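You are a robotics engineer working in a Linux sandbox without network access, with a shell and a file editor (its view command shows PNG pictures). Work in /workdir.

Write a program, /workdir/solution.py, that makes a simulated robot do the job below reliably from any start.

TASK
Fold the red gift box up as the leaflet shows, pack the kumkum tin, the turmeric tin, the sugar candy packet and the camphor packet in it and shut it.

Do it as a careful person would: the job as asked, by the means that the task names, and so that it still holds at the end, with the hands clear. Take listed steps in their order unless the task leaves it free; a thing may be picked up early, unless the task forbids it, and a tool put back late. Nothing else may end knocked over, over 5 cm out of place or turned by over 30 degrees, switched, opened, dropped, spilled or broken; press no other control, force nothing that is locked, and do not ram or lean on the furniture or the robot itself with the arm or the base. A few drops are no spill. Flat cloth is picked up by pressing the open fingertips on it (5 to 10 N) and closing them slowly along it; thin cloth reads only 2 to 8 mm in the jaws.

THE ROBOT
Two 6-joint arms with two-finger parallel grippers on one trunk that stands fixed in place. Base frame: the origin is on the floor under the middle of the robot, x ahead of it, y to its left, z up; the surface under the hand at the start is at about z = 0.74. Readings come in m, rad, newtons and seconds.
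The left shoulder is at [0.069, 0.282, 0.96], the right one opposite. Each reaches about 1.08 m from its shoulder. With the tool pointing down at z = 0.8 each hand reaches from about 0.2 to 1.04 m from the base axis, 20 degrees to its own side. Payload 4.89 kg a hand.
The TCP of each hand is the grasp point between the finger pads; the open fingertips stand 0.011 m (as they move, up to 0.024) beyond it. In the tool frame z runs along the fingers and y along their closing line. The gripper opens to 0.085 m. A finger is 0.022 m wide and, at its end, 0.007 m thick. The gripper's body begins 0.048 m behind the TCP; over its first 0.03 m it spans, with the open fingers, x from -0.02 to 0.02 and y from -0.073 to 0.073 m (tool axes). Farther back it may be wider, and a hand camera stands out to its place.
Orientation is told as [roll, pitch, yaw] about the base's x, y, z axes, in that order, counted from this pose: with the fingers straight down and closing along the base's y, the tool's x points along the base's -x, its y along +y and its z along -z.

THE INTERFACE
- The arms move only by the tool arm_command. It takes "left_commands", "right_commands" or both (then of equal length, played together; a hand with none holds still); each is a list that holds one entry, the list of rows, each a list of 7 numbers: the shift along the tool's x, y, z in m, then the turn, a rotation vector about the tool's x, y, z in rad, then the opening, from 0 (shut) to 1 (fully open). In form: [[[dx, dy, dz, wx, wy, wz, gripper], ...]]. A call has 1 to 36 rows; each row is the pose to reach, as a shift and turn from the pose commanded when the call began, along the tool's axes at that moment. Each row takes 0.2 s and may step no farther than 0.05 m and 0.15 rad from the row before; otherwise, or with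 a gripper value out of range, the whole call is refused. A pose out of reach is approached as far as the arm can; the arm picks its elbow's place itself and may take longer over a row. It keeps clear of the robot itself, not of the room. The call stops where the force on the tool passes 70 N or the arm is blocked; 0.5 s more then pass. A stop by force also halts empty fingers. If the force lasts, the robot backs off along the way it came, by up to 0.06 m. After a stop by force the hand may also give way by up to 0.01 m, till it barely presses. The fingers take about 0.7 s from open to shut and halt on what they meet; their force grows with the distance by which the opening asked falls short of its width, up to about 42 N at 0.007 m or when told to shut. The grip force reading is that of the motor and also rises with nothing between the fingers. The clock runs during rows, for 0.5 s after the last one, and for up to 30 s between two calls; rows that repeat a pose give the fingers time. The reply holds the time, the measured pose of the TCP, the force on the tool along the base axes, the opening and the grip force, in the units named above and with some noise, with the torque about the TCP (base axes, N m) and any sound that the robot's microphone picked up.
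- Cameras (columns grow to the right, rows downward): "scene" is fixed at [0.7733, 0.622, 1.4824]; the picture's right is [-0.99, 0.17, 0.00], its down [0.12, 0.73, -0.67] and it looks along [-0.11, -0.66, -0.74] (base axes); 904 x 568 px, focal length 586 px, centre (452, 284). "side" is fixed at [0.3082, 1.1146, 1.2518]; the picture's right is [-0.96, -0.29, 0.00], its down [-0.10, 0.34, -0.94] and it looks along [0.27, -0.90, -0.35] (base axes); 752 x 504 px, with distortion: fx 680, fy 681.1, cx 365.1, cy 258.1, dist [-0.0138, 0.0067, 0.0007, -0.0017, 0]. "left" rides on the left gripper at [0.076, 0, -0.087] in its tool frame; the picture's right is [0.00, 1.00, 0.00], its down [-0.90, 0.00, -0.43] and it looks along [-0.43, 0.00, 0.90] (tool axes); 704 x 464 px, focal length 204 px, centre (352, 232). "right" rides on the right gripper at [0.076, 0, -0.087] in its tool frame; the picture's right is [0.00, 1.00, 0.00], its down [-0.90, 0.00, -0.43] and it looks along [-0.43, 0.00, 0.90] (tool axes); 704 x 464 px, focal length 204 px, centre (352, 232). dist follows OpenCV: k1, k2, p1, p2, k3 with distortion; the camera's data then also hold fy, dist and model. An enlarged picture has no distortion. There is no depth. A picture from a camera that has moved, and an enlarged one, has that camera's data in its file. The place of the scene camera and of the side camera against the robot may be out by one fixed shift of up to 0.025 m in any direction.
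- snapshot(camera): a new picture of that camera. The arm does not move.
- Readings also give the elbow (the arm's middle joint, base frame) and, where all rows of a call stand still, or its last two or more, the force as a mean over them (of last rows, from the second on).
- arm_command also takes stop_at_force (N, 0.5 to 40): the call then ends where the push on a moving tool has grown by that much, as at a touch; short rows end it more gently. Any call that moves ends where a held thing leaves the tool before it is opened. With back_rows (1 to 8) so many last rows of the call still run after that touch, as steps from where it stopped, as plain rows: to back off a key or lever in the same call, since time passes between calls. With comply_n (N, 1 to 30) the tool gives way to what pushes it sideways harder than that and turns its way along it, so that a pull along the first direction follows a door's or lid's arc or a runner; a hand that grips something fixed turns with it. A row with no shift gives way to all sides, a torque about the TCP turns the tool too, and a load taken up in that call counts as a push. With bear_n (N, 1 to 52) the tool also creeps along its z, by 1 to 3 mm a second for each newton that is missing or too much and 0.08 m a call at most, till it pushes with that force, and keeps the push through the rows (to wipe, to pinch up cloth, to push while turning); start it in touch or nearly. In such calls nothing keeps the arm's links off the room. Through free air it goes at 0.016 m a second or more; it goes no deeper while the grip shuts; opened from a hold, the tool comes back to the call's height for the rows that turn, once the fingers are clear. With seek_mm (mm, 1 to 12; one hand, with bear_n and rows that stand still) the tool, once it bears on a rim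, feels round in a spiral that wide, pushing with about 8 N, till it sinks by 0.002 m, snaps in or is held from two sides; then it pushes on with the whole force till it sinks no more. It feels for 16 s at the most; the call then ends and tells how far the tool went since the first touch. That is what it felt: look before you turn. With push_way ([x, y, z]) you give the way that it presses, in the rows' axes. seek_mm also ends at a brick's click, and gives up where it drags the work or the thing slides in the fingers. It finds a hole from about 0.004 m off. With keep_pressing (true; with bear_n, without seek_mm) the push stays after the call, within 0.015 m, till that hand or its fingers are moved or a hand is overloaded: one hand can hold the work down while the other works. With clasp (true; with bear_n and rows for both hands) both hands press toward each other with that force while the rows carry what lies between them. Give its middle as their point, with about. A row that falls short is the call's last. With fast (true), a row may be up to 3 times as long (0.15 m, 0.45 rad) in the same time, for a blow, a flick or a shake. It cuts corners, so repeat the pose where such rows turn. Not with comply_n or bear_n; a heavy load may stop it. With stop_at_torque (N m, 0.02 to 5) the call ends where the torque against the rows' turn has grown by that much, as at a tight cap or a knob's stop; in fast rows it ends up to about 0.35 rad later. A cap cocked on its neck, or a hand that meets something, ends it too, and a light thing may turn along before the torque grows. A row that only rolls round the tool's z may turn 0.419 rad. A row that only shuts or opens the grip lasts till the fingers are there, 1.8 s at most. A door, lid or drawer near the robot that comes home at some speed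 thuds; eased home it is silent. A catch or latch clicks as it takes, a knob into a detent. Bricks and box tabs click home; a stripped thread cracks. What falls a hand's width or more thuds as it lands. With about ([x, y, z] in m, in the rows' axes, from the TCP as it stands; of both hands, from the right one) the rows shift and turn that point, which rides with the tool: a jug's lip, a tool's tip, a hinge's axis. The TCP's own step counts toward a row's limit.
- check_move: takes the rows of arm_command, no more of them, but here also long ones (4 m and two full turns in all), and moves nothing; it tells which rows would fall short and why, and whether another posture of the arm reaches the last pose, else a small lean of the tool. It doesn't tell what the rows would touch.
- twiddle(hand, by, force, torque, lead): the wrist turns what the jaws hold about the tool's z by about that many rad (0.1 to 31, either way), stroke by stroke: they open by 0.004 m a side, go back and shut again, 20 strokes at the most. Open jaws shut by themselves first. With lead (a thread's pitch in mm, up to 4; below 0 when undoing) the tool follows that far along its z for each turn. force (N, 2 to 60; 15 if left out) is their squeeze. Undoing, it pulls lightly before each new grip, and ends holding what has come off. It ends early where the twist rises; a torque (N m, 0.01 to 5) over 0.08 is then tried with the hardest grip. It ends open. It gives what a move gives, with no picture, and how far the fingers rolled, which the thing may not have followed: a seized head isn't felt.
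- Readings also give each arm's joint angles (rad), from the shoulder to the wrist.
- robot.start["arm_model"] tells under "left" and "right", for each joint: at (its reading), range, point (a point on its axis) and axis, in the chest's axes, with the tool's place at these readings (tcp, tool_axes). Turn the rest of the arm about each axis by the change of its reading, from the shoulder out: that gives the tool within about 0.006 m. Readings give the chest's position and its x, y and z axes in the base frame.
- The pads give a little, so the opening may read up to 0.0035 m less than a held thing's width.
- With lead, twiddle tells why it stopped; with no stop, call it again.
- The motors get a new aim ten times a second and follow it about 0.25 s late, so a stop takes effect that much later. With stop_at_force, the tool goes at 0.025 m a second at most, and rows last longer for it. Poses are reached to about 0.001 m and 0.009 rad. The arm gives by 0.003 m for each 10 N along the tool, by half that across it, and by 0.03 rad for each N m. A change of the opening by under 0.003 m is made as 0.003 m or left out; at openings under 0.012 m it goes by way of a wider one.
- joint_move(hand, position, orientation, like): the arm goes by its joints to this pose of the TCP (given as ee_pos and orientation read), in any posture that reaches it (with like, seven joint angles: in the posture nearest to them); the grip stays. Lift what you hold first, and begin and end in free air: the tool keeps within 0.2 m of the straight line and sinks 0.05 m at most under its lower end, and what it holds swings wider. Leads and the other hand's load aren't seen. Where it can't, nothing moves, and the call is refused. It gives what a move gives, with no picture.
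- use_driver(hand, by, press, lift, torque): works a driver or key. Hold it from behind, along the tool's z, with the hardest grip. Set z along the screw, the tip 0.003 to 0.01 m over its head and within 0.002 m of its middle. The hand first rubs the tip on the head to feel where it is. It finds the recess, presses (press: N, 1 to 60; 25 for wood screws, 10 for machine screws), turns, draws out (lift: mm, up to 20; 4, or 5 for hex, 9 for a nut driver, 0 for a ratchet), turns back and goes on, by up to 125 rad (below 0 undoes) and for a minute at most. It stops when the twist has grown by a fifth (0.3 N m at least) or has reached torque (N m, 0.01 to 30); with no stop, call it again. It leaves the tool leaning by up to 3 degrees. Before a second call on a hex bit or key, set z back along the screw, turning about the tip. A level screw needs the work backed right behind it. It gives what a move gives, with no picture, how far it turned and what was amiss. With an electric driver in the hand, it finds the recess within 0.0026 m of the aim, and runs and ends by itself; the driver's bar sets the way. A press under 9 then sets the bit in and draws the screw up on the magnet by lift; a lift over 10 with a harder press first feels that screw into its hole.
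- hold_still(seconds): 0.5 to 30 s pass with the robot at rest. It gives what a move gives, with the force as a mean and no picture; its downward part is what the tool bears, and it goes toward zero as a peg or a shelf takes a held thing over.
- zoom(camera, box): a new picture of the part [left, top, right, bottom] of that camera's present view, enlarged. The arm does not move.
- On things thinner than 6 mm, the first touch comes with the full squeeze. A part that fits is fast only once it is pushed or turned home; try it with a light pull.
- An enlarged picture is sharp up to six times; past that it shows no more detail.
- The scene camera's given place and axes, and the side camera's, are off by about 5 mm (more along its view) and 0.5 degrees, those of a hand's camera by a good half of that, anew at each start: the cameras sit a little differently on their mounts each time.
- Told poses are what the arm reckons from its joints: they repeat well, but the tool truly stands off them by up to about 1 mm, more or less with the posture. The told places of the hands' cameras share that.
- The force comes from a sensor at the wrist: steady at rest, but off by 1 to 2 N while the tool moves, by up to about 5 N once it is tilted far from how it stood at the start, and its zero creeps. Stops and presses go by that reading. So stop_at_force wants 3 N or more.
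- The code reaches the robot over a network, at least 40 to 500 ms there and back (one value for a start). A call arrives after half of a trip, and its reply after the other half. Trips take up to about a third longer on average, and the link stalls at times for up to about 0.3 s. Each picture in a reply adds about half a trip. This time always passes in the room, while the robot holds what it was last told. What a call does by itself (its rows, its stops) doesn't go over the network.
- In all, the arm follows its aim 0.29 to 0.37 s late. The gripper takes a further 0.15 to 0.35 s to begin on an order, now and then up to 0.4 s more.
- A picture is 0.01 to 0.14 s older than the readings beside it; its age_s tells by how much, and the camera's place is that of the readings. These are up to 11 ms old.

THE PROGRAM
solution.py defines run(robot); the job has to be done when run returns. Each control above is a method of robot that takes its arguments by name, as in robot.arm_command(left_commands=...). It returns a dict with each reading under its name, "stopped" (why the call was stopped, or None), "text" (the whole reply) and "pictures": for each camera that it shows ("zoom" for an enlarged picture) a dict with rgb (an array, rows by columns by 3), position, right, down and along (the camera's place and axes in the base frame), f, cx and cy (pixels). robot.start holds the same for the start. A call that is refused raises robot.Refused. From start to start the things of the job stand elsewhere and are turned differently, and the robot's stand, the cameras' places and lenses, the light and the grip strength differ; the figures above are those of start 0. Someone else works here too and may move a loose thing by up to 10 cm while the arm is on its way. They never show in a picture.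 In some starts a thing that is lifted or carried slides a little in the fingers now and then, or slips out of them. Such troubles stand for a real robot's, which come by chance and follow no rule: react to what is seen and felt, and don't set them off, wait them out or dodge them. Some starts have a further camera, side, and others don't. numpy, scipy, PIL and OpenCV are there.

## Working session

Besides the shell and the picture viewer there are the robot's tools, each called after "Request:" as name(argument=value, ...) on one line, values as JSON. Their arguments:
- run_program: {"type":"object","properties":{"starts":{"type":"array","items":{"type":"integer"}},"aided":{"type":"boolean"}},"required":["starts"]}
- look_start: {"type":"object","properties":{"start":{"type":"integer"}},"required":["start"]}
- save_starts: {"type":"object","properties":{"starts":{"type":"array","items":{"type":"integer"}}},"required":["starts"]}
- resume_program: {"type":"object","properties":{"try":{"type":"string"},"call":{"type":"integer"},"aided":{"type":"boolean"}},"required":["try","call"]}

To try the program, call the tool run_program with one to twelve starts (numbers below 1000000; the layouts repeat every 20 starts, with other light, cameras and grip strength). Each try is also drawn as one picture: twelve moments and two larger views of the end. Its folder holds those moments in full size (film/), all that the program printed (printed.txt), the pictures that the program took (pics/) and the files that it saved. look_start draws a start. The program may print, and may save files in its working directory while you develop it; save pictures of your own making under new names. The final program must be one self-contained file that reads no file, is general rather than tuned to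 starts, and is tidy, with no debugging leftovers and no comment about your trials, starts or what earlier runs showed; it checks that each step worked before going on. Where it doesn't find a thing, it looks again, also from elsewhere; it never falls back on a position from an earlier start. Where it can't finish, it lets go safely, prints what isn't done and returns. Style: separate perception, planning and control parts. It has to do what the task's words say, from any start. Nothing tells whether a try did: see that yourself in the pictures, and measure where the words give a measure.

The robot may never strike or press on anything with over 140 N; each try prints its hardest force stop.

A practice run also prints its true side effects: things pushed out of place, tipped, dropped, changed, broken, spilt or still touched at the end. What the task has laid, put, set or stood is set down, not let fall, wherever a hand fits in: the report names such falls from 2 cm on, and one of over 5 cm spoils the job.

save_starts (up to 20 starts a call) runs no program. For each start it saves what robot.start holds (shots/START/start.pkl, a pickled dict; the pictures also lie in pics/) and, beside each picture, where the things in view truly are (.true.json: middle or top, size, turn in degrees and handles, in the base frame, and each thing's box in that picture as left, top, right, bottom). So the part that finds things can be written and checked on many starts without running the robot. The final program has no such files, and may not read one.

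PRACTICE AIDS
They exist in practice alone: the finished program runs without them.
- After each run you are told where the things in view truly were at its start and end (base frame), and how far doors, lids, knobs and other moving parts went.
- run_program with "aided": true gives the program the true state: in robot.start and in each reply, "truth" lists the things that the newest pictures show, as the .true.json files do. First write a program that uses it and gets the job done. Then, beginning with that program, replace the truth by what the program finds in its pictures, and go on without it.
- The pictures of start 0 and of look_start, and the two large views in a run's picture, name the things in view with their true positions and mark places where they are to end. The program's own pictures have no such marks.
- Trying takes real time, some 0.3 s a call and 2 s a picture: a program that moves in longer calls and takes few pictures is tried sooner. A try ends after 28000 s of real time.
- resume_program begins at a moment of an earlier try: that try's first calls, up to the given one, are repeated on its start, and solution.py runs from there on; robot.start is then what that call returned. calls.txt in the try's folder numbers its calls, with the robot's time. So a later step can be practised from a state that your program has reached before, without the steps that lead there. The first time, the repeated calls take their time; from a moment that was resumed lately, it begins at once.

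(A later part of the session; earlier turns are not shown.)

View /workdir/tmp/m0.png

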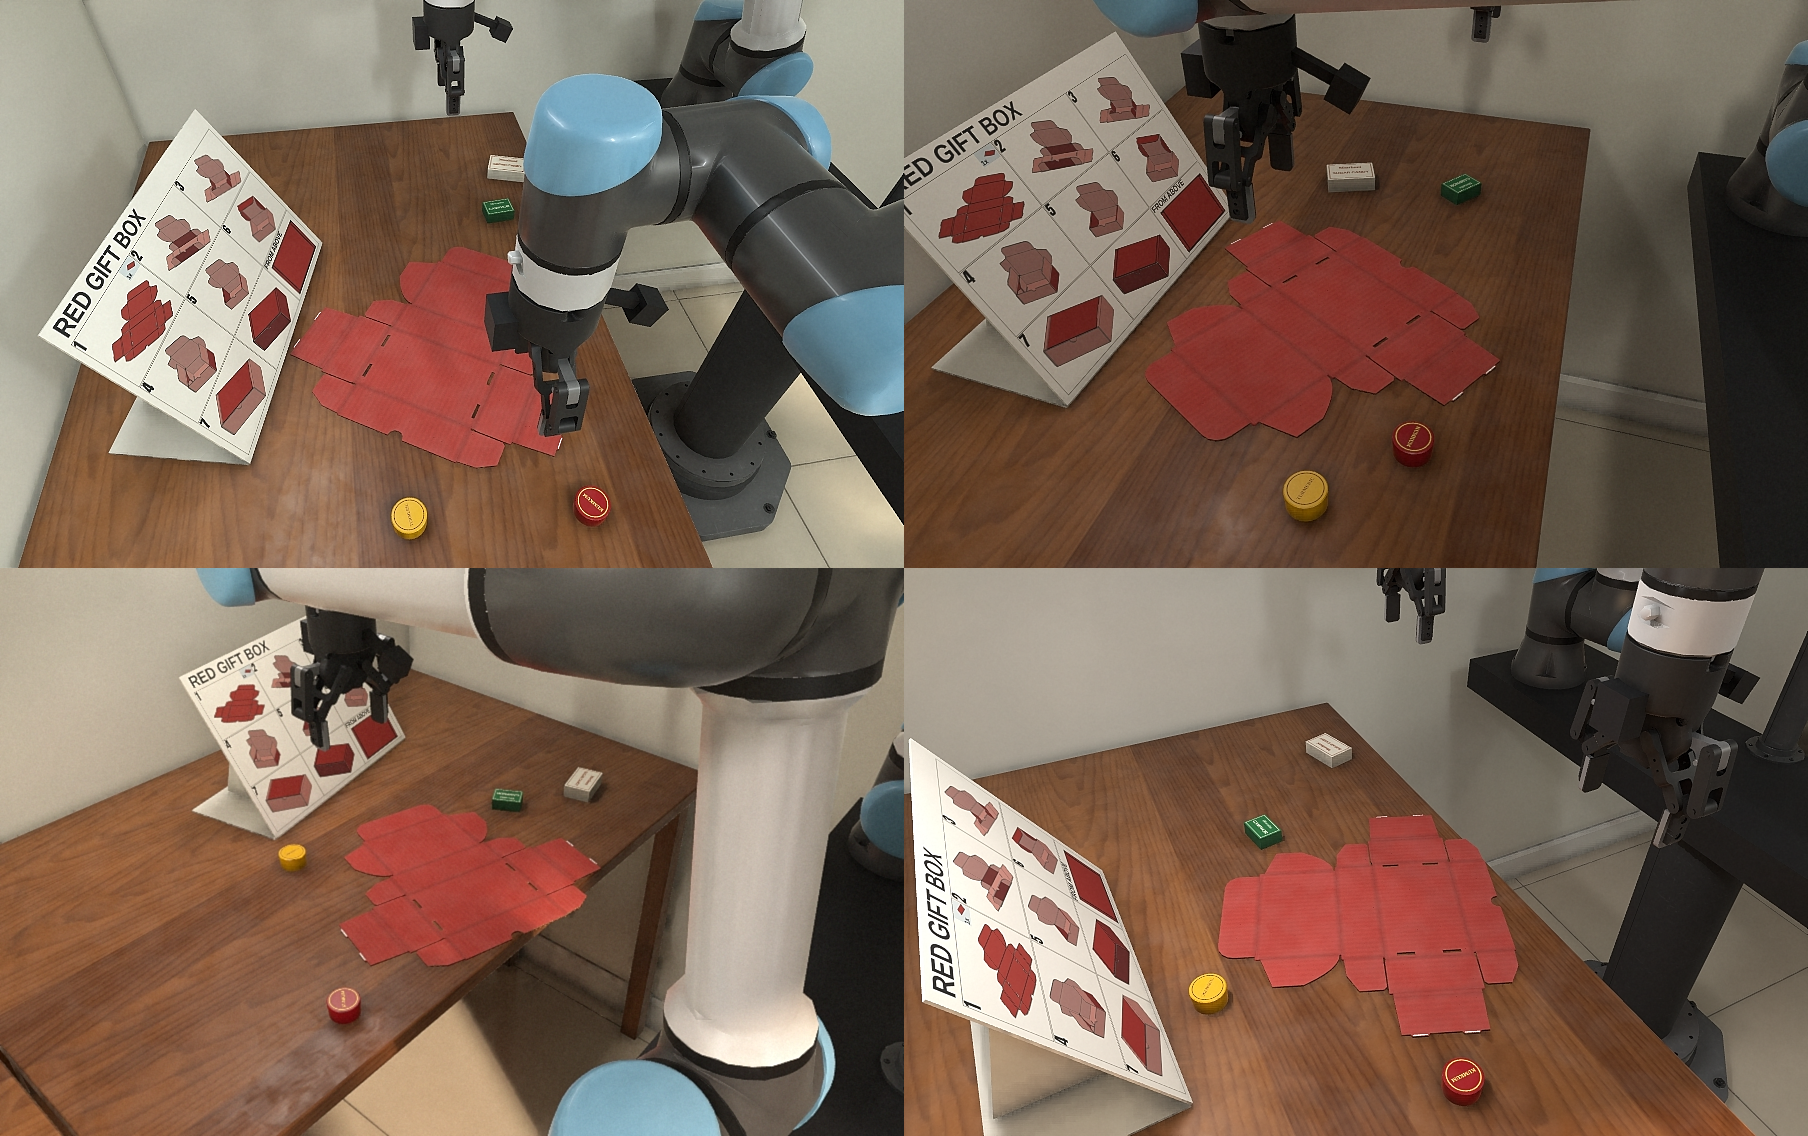

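View /workdir/tmp/m1.png

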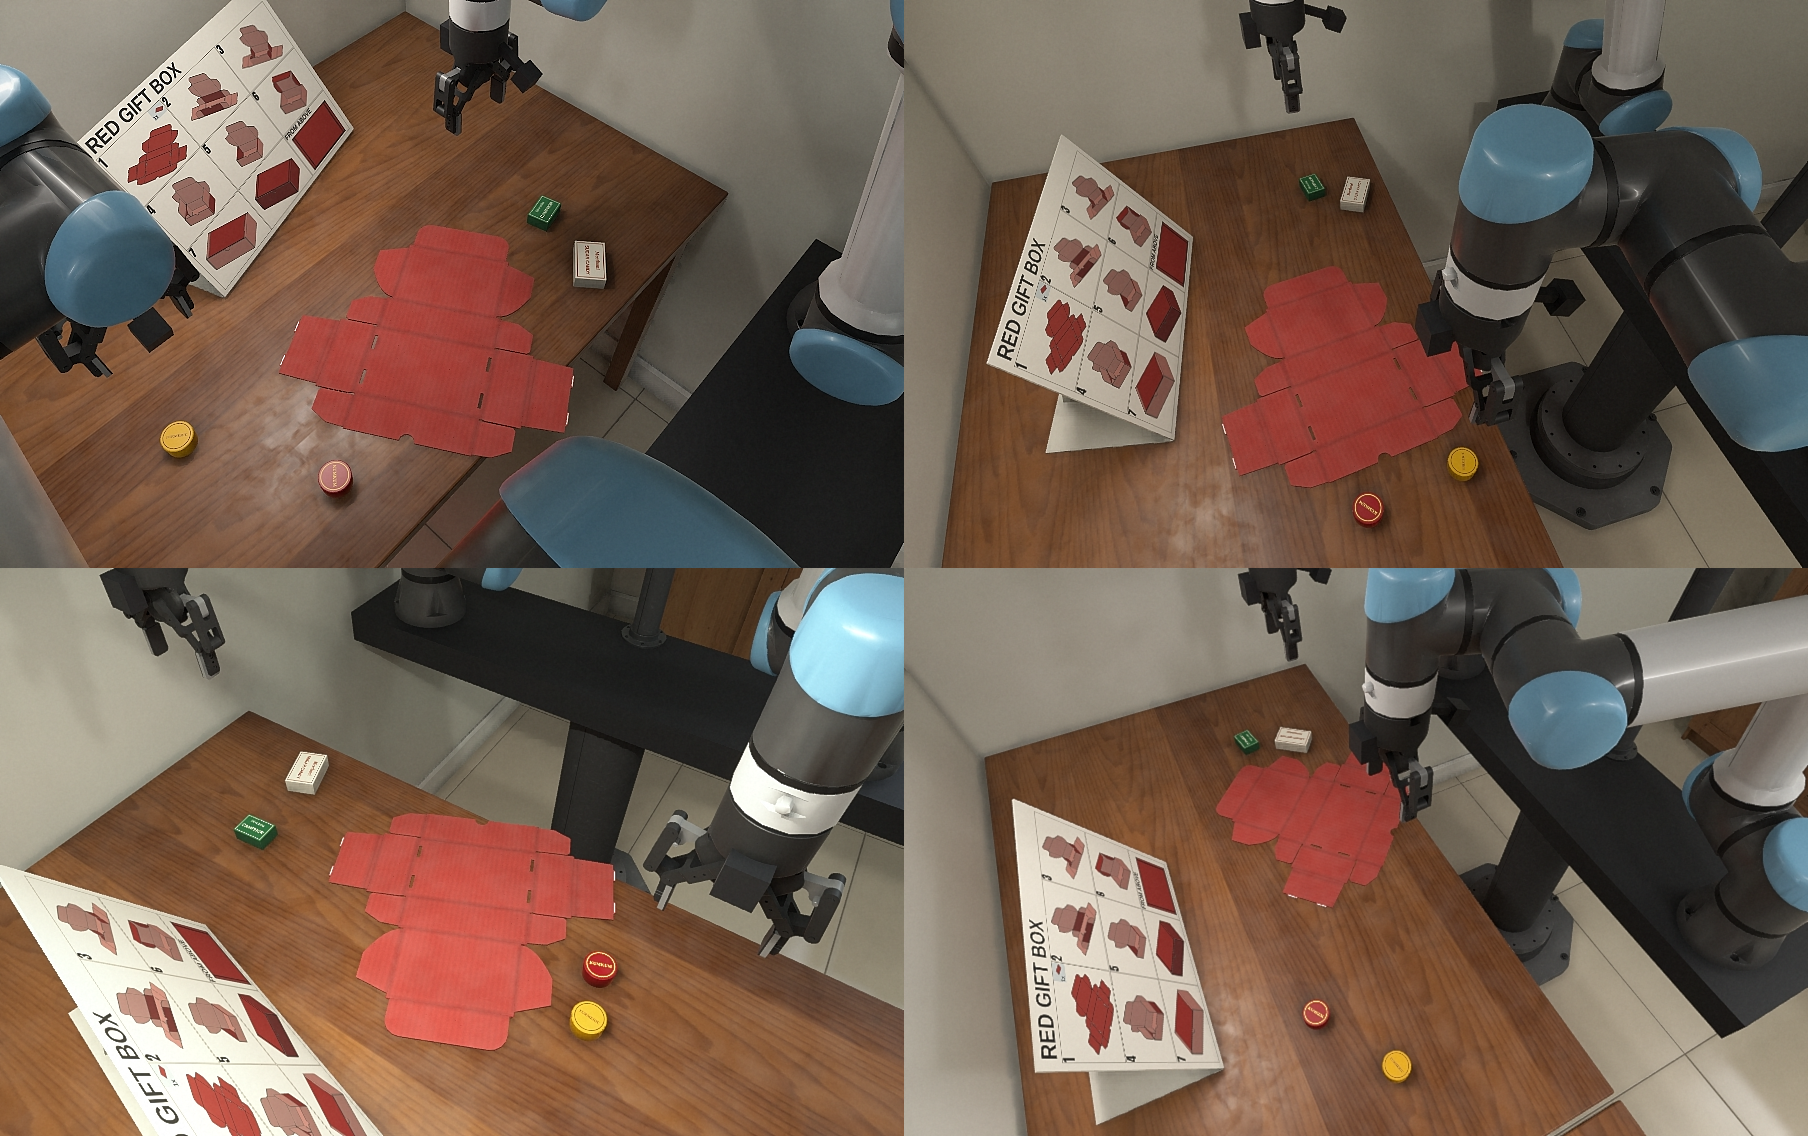

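View /workdir/tmp/m3.png

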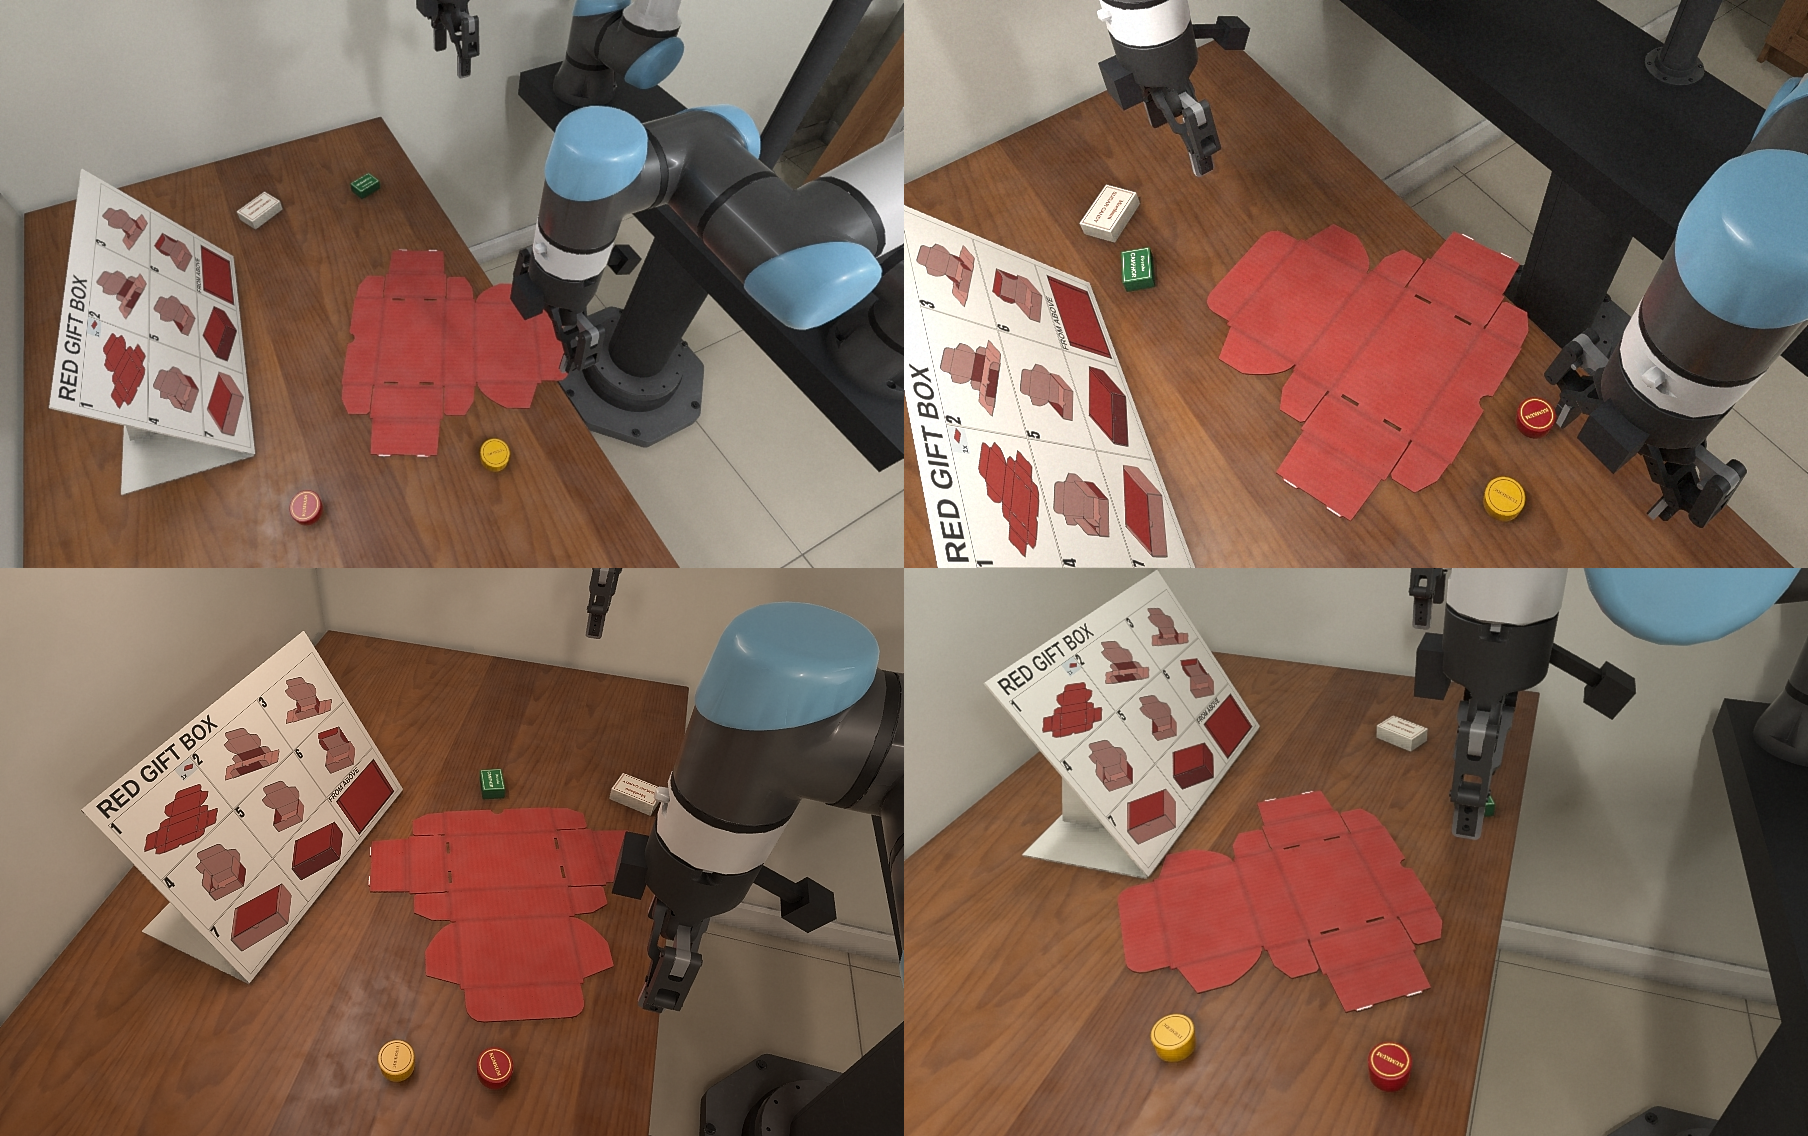

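```bash
cd /workdir; cat > solution.py <<'EOF'
import numpy as np, json
from PIL import Image
def run(robot):
    print(json.dumps(robot.start.get('truth')))
    print([a for a in dir(robot) if not a.startswith('_')])
    for i,b in enumerate([[0,20,340,300],[0,200,340,420],[220,200,620,460]]):
        r=robot.zoom(camera='scene',box=b)
        print(r.keys(), r['text'], {k:v['rgb'].shape for k,v in r['pictures'].items()})
    r=robot.snapshot(camera='side')
    print(r['text'])
    r=robot.arm_command(left_commands=[[[0,0,-0.01,0,0,0,0]]*6])
    print(r['text'], r['pictures'].keys())
EOF
python3 -c "
import json,glob
for s in [6,12,14,15]:
    th={}
    for f in glob.glob(f'shots/{s}/pics/*.true.json'):
        for t in json.load(open(f))['things']: th[t['name']]=t
    print(s,list(th))
th={}
for f in glob.glob(f'shots/13/pics/*.true.json'):
    for t in json.load(open(f))['things']: th[t['name']]=t
print(th['gift box leaflet'])
"
```

```text
6 ['red gift box', 'kumkum tin', 'red gift box inside', 'turmeric tin', 'sugar candy packet', 'camphor packet', 'red gift box left lid wing', 'red gift box left back ear', 'red gift box right inner wall', 'red gift box tuck flap', 'red gift box left inner wall', 'red gift box lid', 'red gift box left wall top', 'red gift box right wall top', 'red gift box left outer wall', 'red gift box back wall']
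12 ['red gift box', 'kumkum tin', 'red gift box inside', 'turmeric tin', 'sugar candy packet', 'camphor packet', 'red gift box right lid wing', 'red gift box right back ear', 'red gift box lid', 'red gift box tuck flap', 'red gift box back wall', 'red gift box right wall top', 'red gift box right inner wall', 'red gift box right outer wall', 'red gift box left lid wing', 'red gift box right front ear']
14 ['red gift box', 'kumkum tin', 'red gift box inside', 'turmeric tin', 'sugar candy packet', 'camphor packet', 'red gift box tuck flap', 'red gift box left front ear', 'red gift box left lid wing', 'red gift box front wall', 'red gift box lid', 'red gift box left outer wall', 'red gift box left wall top', 'red gift box left inner wall', 'red gift box right lid wing', 'red gift box left back ear']
15 ['red gift box', 'kumkum tin', 'red gift box inside', 'turmeric tin', 'sugar candy packet', 'camphor packet', 'red gift box left inner wall', 'red gift box right front ear', 'red gift box left wall top', 'red gift box left outer wall', 'red gift box left front ear', 'red gift box front wall', 'red gift box right outer wall', 'red gift box right wall top', 'red gift box left back ear', 'red gift box right inner wall']
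{'name': 'gift box leaflet', 'centre': [0.934, -0.041, 0.873], 'size': [0.42, 0.193, 0.265], 'yaw': -101.0, 'tilt': 0, 'foot_top_z': [0.74, 1.005], 'box': [0, 279, 266, 464]}
```

Request:
run_program(starts=[1], aided=true)

```text
start 1: the program ran to its end; ended at 4 s after 5 calls; force stops 0; side effects: none; picture: runs/002_start1/film.png
truly, at the start (base frame, m): red gift box middle [0.602, -0.115, 0.741], turned -29.0 degrees; kumkum tin middle [0.464, 0.101, 0.752], turned 82.0 degrees; red gift box inside top [0.604, -0.112, 0.743], turned -29.0 degrees; turmeric tin middle [0.549, 0.193, 0.752], turned -101.0 degrees; sugar candy packet middle [0.689, -0.398, 0.752], turned -158.0 degrees; camphor packet middle [0.511, -0.415, 0.751], turned 54.0 degrees; red gift box left lid wing middle [0.594, 0.081, 0.741], turned to 0.0 degrees (shut 90.0, open 0.0); red gift box lid middle [0.683, 0.03, 0.741], turned to -0.0 degrees (shut 90.0, open 0.0); red gift box left back ear middle [0.542, 0.013, 0.741], turned to 0.0 degrees (shut 90.0, open 0.0); red gift box tuck flap middle [0.721, 0.099, 0.741], turned to -0.0 degrees (shut 90.0, open 0.0); red gift box back wall middle [0.643, -0.042, 0.741], turned to -0.0 degrees (shut 90.0, open 0.0); red gift box right lid wing middle [0.772, -0.019, 0.741], turned to 0.0 degrees (shut 90.0, open 0.0); red gift box left outer wall middle [0.496, -0.056, 0.741], turned to -0.0 degrees (shut 90.0, open 0.0); red gift box left wall top middle [0.469, -0.041, 0.741], turned to 0.0 degrees (shut 90.0, open 0.0); red gift box left inner wall middle [0.443, -0.027, 0.741], turned to 0.0 degrees (shut 90.0, open 0.0); red gift box right back ear middle [0.742, -0.099, 0.741], turned to 0.0 degrees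 (shut 90.0, open 0.0)
truly, at the end (base frame, m): red gift box middle [0.602, -0.115, 0.741], turned -29.0 degrees; kumkum tin middle [0.464, 0.101, 0.752], turned 82.0 degrees; red gift box inside top [0.604, -0.112, 0.743], turned -29.0 degrees; turmeric tin middle [0.549, 0.193, 0.752], turned -101.0 degrees; sugar candy packet middle [0.689, -0.398, 0.752], turned -158.0 degrees; camphor packet middle [0.511, -0.415, 0.751], turned 54.0 degrees; red gift box left lid wing middle [0.594, 0.081, 0.741], turned to 0.0 degrees (shut 90.0, open 0.0); red gift box lid middle [0.683, 0.03, 0.741], turned to -0.0 degrees (shut 90.0, open 0.0); red gift box left back ear middle [0.542, 0.013, 0.741], turned to 0.0 degrees (shut 90.0, open 0.0); red gift box tuck flap middle [0.721, 0.099, 0.741], turned to -0.0 degrees (shut 90.0, open 0.0); red gift box back wall middle [0.643, -0.042, 0.741], turned to -0.0 degrees (shut 90.0, open 0.0); red gift box right lid wing middle [0.772, -0.019, 0.741], turned to 0.0 degrees (shut 90.0, open 0.0); red gift box left outer wall middle [0.496, -0.056, 0.741], turned to -0.0 degrees (shut 90.0, open 0.0); red gift box left wall top middle [0.469, -0.041, 0.741], turned to 0.0 degrees (shut 90.0, open 0.0); red gift box front wall middle [0.561, -0.189, 0.741], turned to 0.0 degrees (shut 90.0, open 0.0); red gift box left inner wall middle [0.443, -0.027, 0.741], turned to 0.0 degrees (shut 90.0, open 0.0)
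truly, parts that move: red gift box left lid wing turns from 90 (shut) to 0 (open) degrees: 0 at the start, 0 to 0 on the way, 0 at the end; red gift box lid turns from 90 (shut) to 0 (open) degrees: -0 at the start, -0 to -0 on the way, -0 at the end; red gift box left back ear turns from 90 (shut) to 0 (open) degrees: 0 at the start, 0 to 0 on the way, 0 at the end; red gift box tuck flap turns from 90 (shut) to 0 (open) degrees: -0 at the start, -0 to -0 on the way, -0 at the end; red gift box back wall turns from 90 (shut) to 0 (open) degrees: -0 at the start, -0 to -0 on the way, -0 at the end; red gift box right lid wing turns from 90 (shut) to 0 (open) degrees: 0 at the start, 0 to 0 on the way, 0 at the end; red gift box left outer wall turns from 90 (shut) to 0 (open) degrees: -0 at the start, -0 to -0 on the way, -0 at the end; red gift box left wall top turns from 90 (shut) to 0 (open) degrees: 0 at the start, 0 to 0 on the way, 0 at the end
-0.0, "shut_open": [90.0, 0.0]}, {"name": "red gift box right lid wing", "centre": [0.772, -0.019, 0.741], "handles": [[0.794, -0.017, 0.741]], "moves": "turns", "axis": [-0.49, -0.87, 0.0], "pivot": [0.754, -0.011, 0.741], "now": 0.0, "shut_open": [90.0, 0.0]}, {"name": "red gift box left outer wall", "centre": [0.496, -0.056, 0.741], "moves": "turns", "axis": [0.49, 0.87, 0.0], "pivot": [0.52, -0.07, 0.741], "now": -0.0, "shut_open": [90.0, 0.0]}, {"name": "red gift box left wall top", "centre": [0.469, -0.041, 0.741], "moves": "turns", "axis": [0.49, 0.87, 0.0], "pivot": [0.472, -0.043, 0.741], "now": 0.0, "shut_open": [90.0, 0.0]}, {"name": "red gift box left inner wall", "centre": [0.443, -0.027, 0.741], "handles": [[0.426, -0.017, 0.741]], "moves": "turns", "axis": [0.49, 0.87, 0.0], "pivot": [0.466, -0.04, 0.741],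 "now": 0.0, "shut_open": [90.0, 0.0]}, {"name": "red gift box right back ear", "centre": [0.742, -0.099, 0.741], "handles": [[0.757, -0.112, 0.741]], "moves": "turns", "axis": [-0.49, -0.87, 0.0], "pivot": [0.721, -0.085, 0.741], "now": 0.0, "shut_open": [90.0, 0.0]}]
['Refused', 'start']
dict_keys(['stopped', 'text', '2.03 times; it has an f, cx and cy of its own', 'truth', 'pictures']) 2.03 times; it has an f, cx and cy of its own {'zoom': (568, 904, 3)}
dict_keys(['stopped', 'text', '2.58 times; it has an f, cx and cy of its own', 'truth', 'pictures']) 2.58 times; it has an f, cx and cy of its own {'zoom': (568, 904, 3)}
dict_keys(['stopped', 'text', '2.18 times; it has an f, cx and cy of its own', 'truth', 'pictures']) 2.18 times; it has an f, cx and cy of its own {'zoom': (568, 904, 3)}
taken
time_s: 4.1
left_ee_pos: [0.6213, 0.0687, 1.0318]
left_orientation: [0.0, -0.002, 0.0]
left_force: [0.5, 0.6, -0.2]
left_mean force: [0.57, 0.62, -0.39]
left_ft_torque: [-0.09, 0.07, -0.03]
left_grip_width: 0.0
left_gripper_force: 31.2
left_joint angles: [0.356, 0.396, 0.0, 1.375, 1.773, 1.571, 0.356]
left_elbow: [0.2109, 0.3559, 1.3521]
right_ee_pos: [0.4896, -0.3546, 1.0403]
right_orientation: [0.0, 0.0, 0.0]
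right_force: [-0.3, 0.0, -0.1]
right_mean force: [-0.22, 0.12, -0.01]
right_ft_torque: [0.0, -0.05, 0.0]
right_grip_width: 0.0851
right_gripper_force: 0.0
right_joint angles: [-0.162, -0.157, 0.0, 1.979, 1.822, 1.571, -0.162]
right_elbow: [-0.004, -0.402, 1.38]
left joints allow a turn about the tool's z of: [3.316, -2.618]
chest position: [-0.0, 0.0001, 0.9599]
chest axes: [[1.0, 0.0, 0.0], [0.0, 1.0, 0.0], [0.0, 0.0, 1.0]] dict_keys([])
```

```bash
cd /workdir; ls -R runs/002_start1; cat runs/002_start1/calls.txt
```

```text
runs/002_start1:
calls.txt
film
film.png
pics
printed.txt
solution.py

runs/002_start1/film:
00_0s.png
01_0s.png
02_0s.png
03_0s.png
04_0s.png
05_0s.png
06_4s.png
07_4s.png
08_4s.png
09_4s.png
10_4s.png
11_4s.png

runs/002_start1/pics:
000_left.json
000_left.png
000_right.json
000_right.png
000_scene.json
000_scene.png
000_side.json
000_side.png
001_zoom.json
001_zoom.png
002_zoom.json
002_zoom.png
003_zoom.json
003_zoom.png
004_side.json
004_side.png
1 0.2 s zoom
2 0.8 s zoom
3 1.2 s zoom
4 1.8 s snapshot
5 4.1 s arm_command
```

View /workdir/runs/002_start1/pics/001_zoom.png

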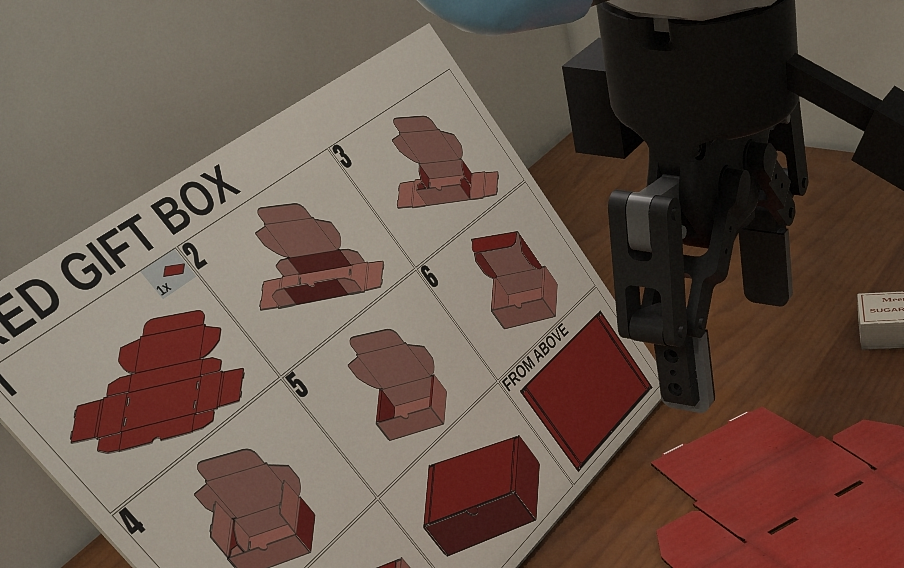

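View /workdir/runs/002_start1/pics/003_zoom.png

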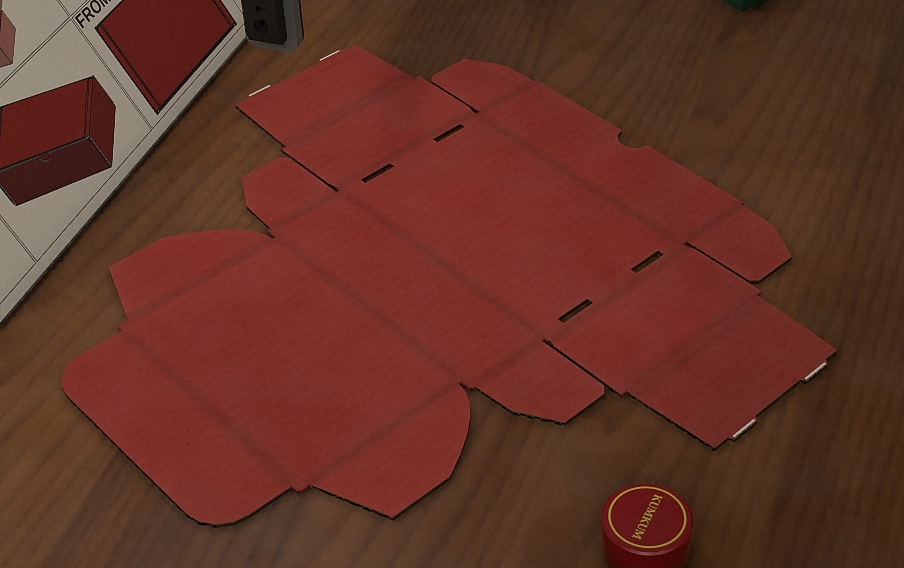

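View /workdir/runs/002_start1/film.png

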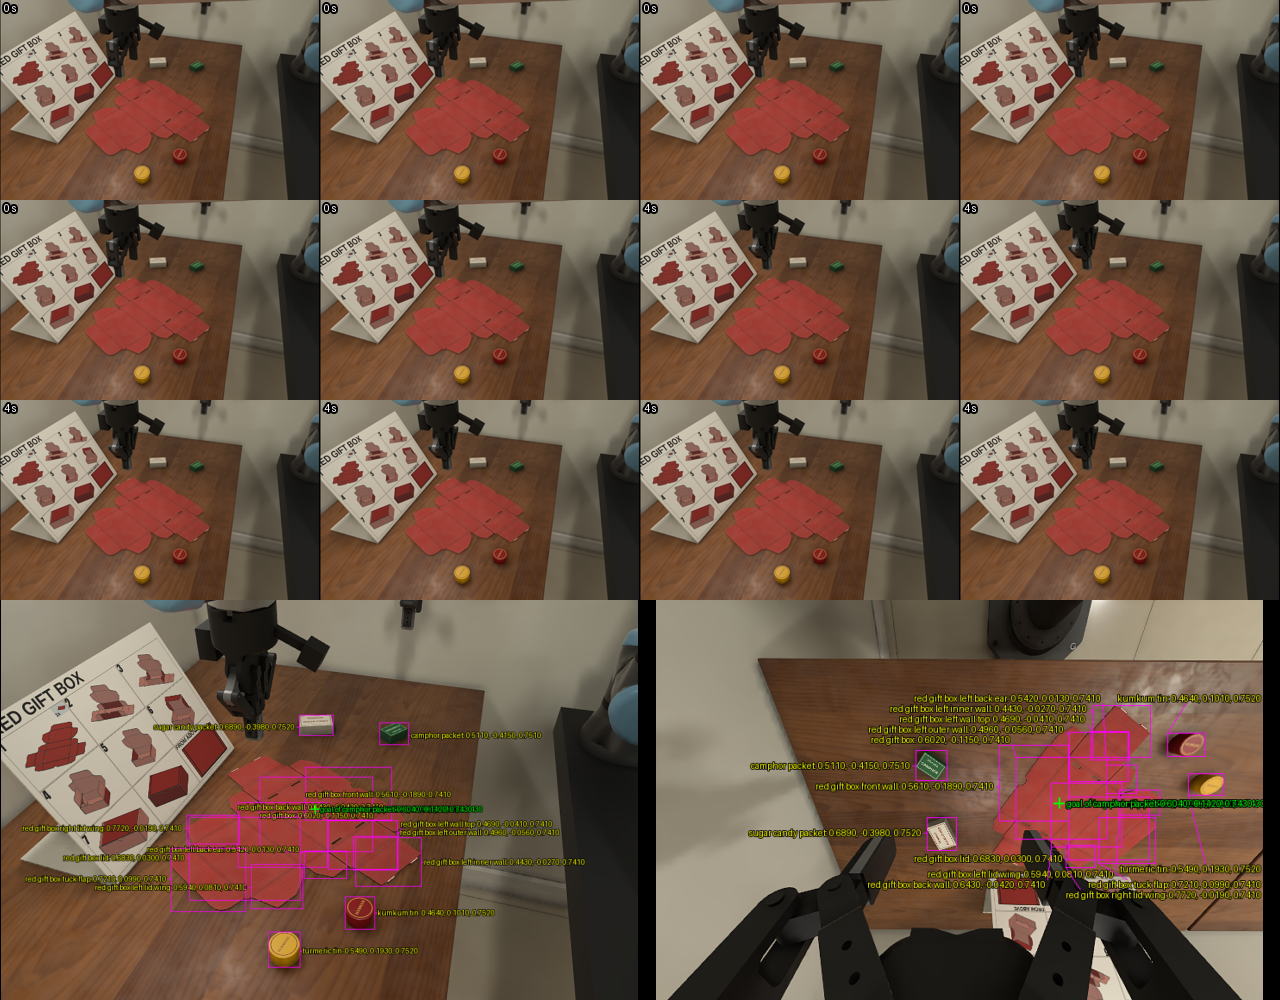

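```bash
cd /workdir; cat > solution.py <<'EOF'
import numpy as np, json
from PIL import Image
def run(robot):
    cs=[(70,205),(158,143),(216,97),(125,270),(197,207),(256,157),(172,330),(238,264),(288,208)]
    for (x,y) in cs:
        r=robot.zoom(camera='scene',box=[max(x-75,0),y-47,max(x-75,0)+150,y+47])
    r=robot.zoom(camera='scene',box=[240,20,460,230])
    r=robot.zoom(camera='left',box=[60,60,420,400])
EOF
```

```text
(no output)
```

Request:
run_program(starts=[1])

```text
start 1: the program ran to its end; ended at 6 s after 11 calls; force stops 0; side effects: none; picture: runs/003_start1/film.png
truly, at the start (base frame, m): red gift box middle [0.602, -0.115, 0.741], turned -29.0 degrees; kumkum tin middle [0.464, 0.101, 0.752], turned 82.0 degrees; red gift box inside top [0.604, -0.112, 0.743], turned -29.0 degrees; turmeric tin middle [0.549, 0.193, 0.752], turned -101.0 degrees; sugar candy packet middle [0.689, -0.398, 0.752], turned -158.0 degrees; camphor packet middle [0.511, -0.415, 0.751], turned 54.0 degrees; red gift box left lid wing middle [0.594, 0.081, 0.741], turned to 0.0 degrees (shut 90.0, open 0.0); red gift box lid middle [0.683, 0.03, 0.741], turned to -0.0 degrees (shut 90.0, open 0.0); red gift box left back ear middle [0.542, 0.013, 0.741], turned to 0.0 degrees (shut 90.0, open 0.0); red gift box tuck flap middle [0.721, 0.099, 0.741], turned to -0.0 degrees (shut 90.0, open 0.0); red gift box back wall middle [0.643, -0.042, 0.741], turned to -0.0 degrees (shut 90.0, open 0.0); red gift box right lid wing middle [0.772, -0.019, 0.741], turned to 0.0 degrees (shut 90.0, open 0.0); red gift box left outer wall middle [0.496, -0.056, 0.741], turned to -0.0 degrees (shut 90.0, open 0.0); red gift box left wall top middle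 [0.469, -0.041, 0.741], turned to 0.0 degrees (shut 90.0, open 0.0); red gift box left inner wall middle [0.443, -0.027, 0.741], turned to 0.0 degrees (shut 90.0, open 0.0); red gift box right back ear middle [0.742, -0.099, 0.741], turned to 0.0 degrees (shut 90.0, open 0.0)
truly, at the end (base frame, m): red gift box middle [0.602, -0.115, 0.741], turned -29.0 degrees; kumkum tin middle [0.464, 0.101, 0.752], turned 82.0 degrees; red gift box inside top [0.604, -0.112, 0.743], turned -29.0 degrees; turmeric tin middle [0.549, 0.193, 0.752], turned -101.0 degrees; sugar candy packet middle [0.689, -0.398, 0.752], turned -158.0 degrees; camphor packet middle [0.511, -0.415, 0.751], turned 54.0 degrees; red gift box left lid wing middle [0.594, 0.081, 0.741], turned to 0.0 degrees (shut 90.0, open 0.0); red gift box lid middle [0.683, 0.03, 0.741], turned to -0.0 degrees (shut 90.0, open 0.0); red gift box left back ear middle [0.542, 0.013, 0.741], turned to 0.0 degrees (shut 90.0, open 0.0); red gift box tuck flap middle [0.721, 0.099, 0.741], turned to -0.0 degrees (shut 90.0, open 0.0); red gift box back wall middle [0.643, -0.042, 0.741], turned to -0.0 degrees (shut 90.0, open 0.0); red gift box right lid wing middle [0.772, -0.019, 0.741], turned to 0.0 degrees (shut 90.0, open 0.0); red gift box left outer wall middle [0.496, -0.056, 0.741], turned to -0.0 degrees (shut 90.0, open 0.0); red gift box left wall top middle [0.469, -0.041, 0.741], turned to 0.0 degrees (shut 90.0, open 0.0); red gift box left inner wall middle [0.443, -0.027, 0.741], turned to 0.0 degrees (shut 90.0, open 0.0); red gift box right back ear middle [0.742, -0.099, 0.741], turned to 0.0 degrees (shut 90.0, open 0.0)
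truly, parts that move: red gift box left lid wing turns from 90 (shut) to 0 (open) degrees: 0 at the start, 0 to 0 on the way, 0 at the end; red gift box lid turns from 90 (shut) to 0 (open) degrees: -0 at the start, -0 to -0 on the way, -0 at the end; red gift box left back ear turns from 90 (shut) to 0 (open) degrees: 0 at the start, 0 to 0 on the way, 0 at the end; red gift box tuck flap turns from 90 (shut) to 0 (open) degrees: -0 at the start, -0 to -0 on the way, -0 at the end; red gift box back wall turns from 90 (shut) to 0 (open) degrees: -0 at the start, -0 to -0 on the way, -0 at the end; red gift box right lid wing turns from 90 (shut) to 0 (open) degrees: 0 at the start, 0 to 0 on the way, 0 at the end; red gift box left outer wall turns from 90 (shut) to 0 (open) degrees: -0 at the start, -0 to -0 on the way, -0 at the end; red gift box left wall top turns from 90 (shut) to 0 (open) degrees: 0 at the start, 0 to 0 on the way, 0 at the end
```

```bash
cd /workdir; python3 -c "
from PIL import Image
import numpy as np
W=Image.new('RGB',(600*3,440*3))
for i in range(9):
    im=Image.open(f'runs/003_start1/pics/{i+1:03d}_zoom.png').convert('RGB')
    a=np.clip(np.asarray(im).astype(float)*1.7,0,255).astype('uint8')
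    im=Image.fromarray(a).crop((70,0,844,568)).resize((600,440),Image.LANCZOS)
    W.paste(im,((i%3)*600,(i//3)*440))
W.save('tmp/leaf.png')
im=Image.open('runs/003_start1/pics/010_zoom.png').convert('RGB')
a=(255*(np.asarray(im)/255.)**0.5).astype('uint8'); Image.fromarray(a).save('tmp/grip.png')
"
```

```text
(no output)
```

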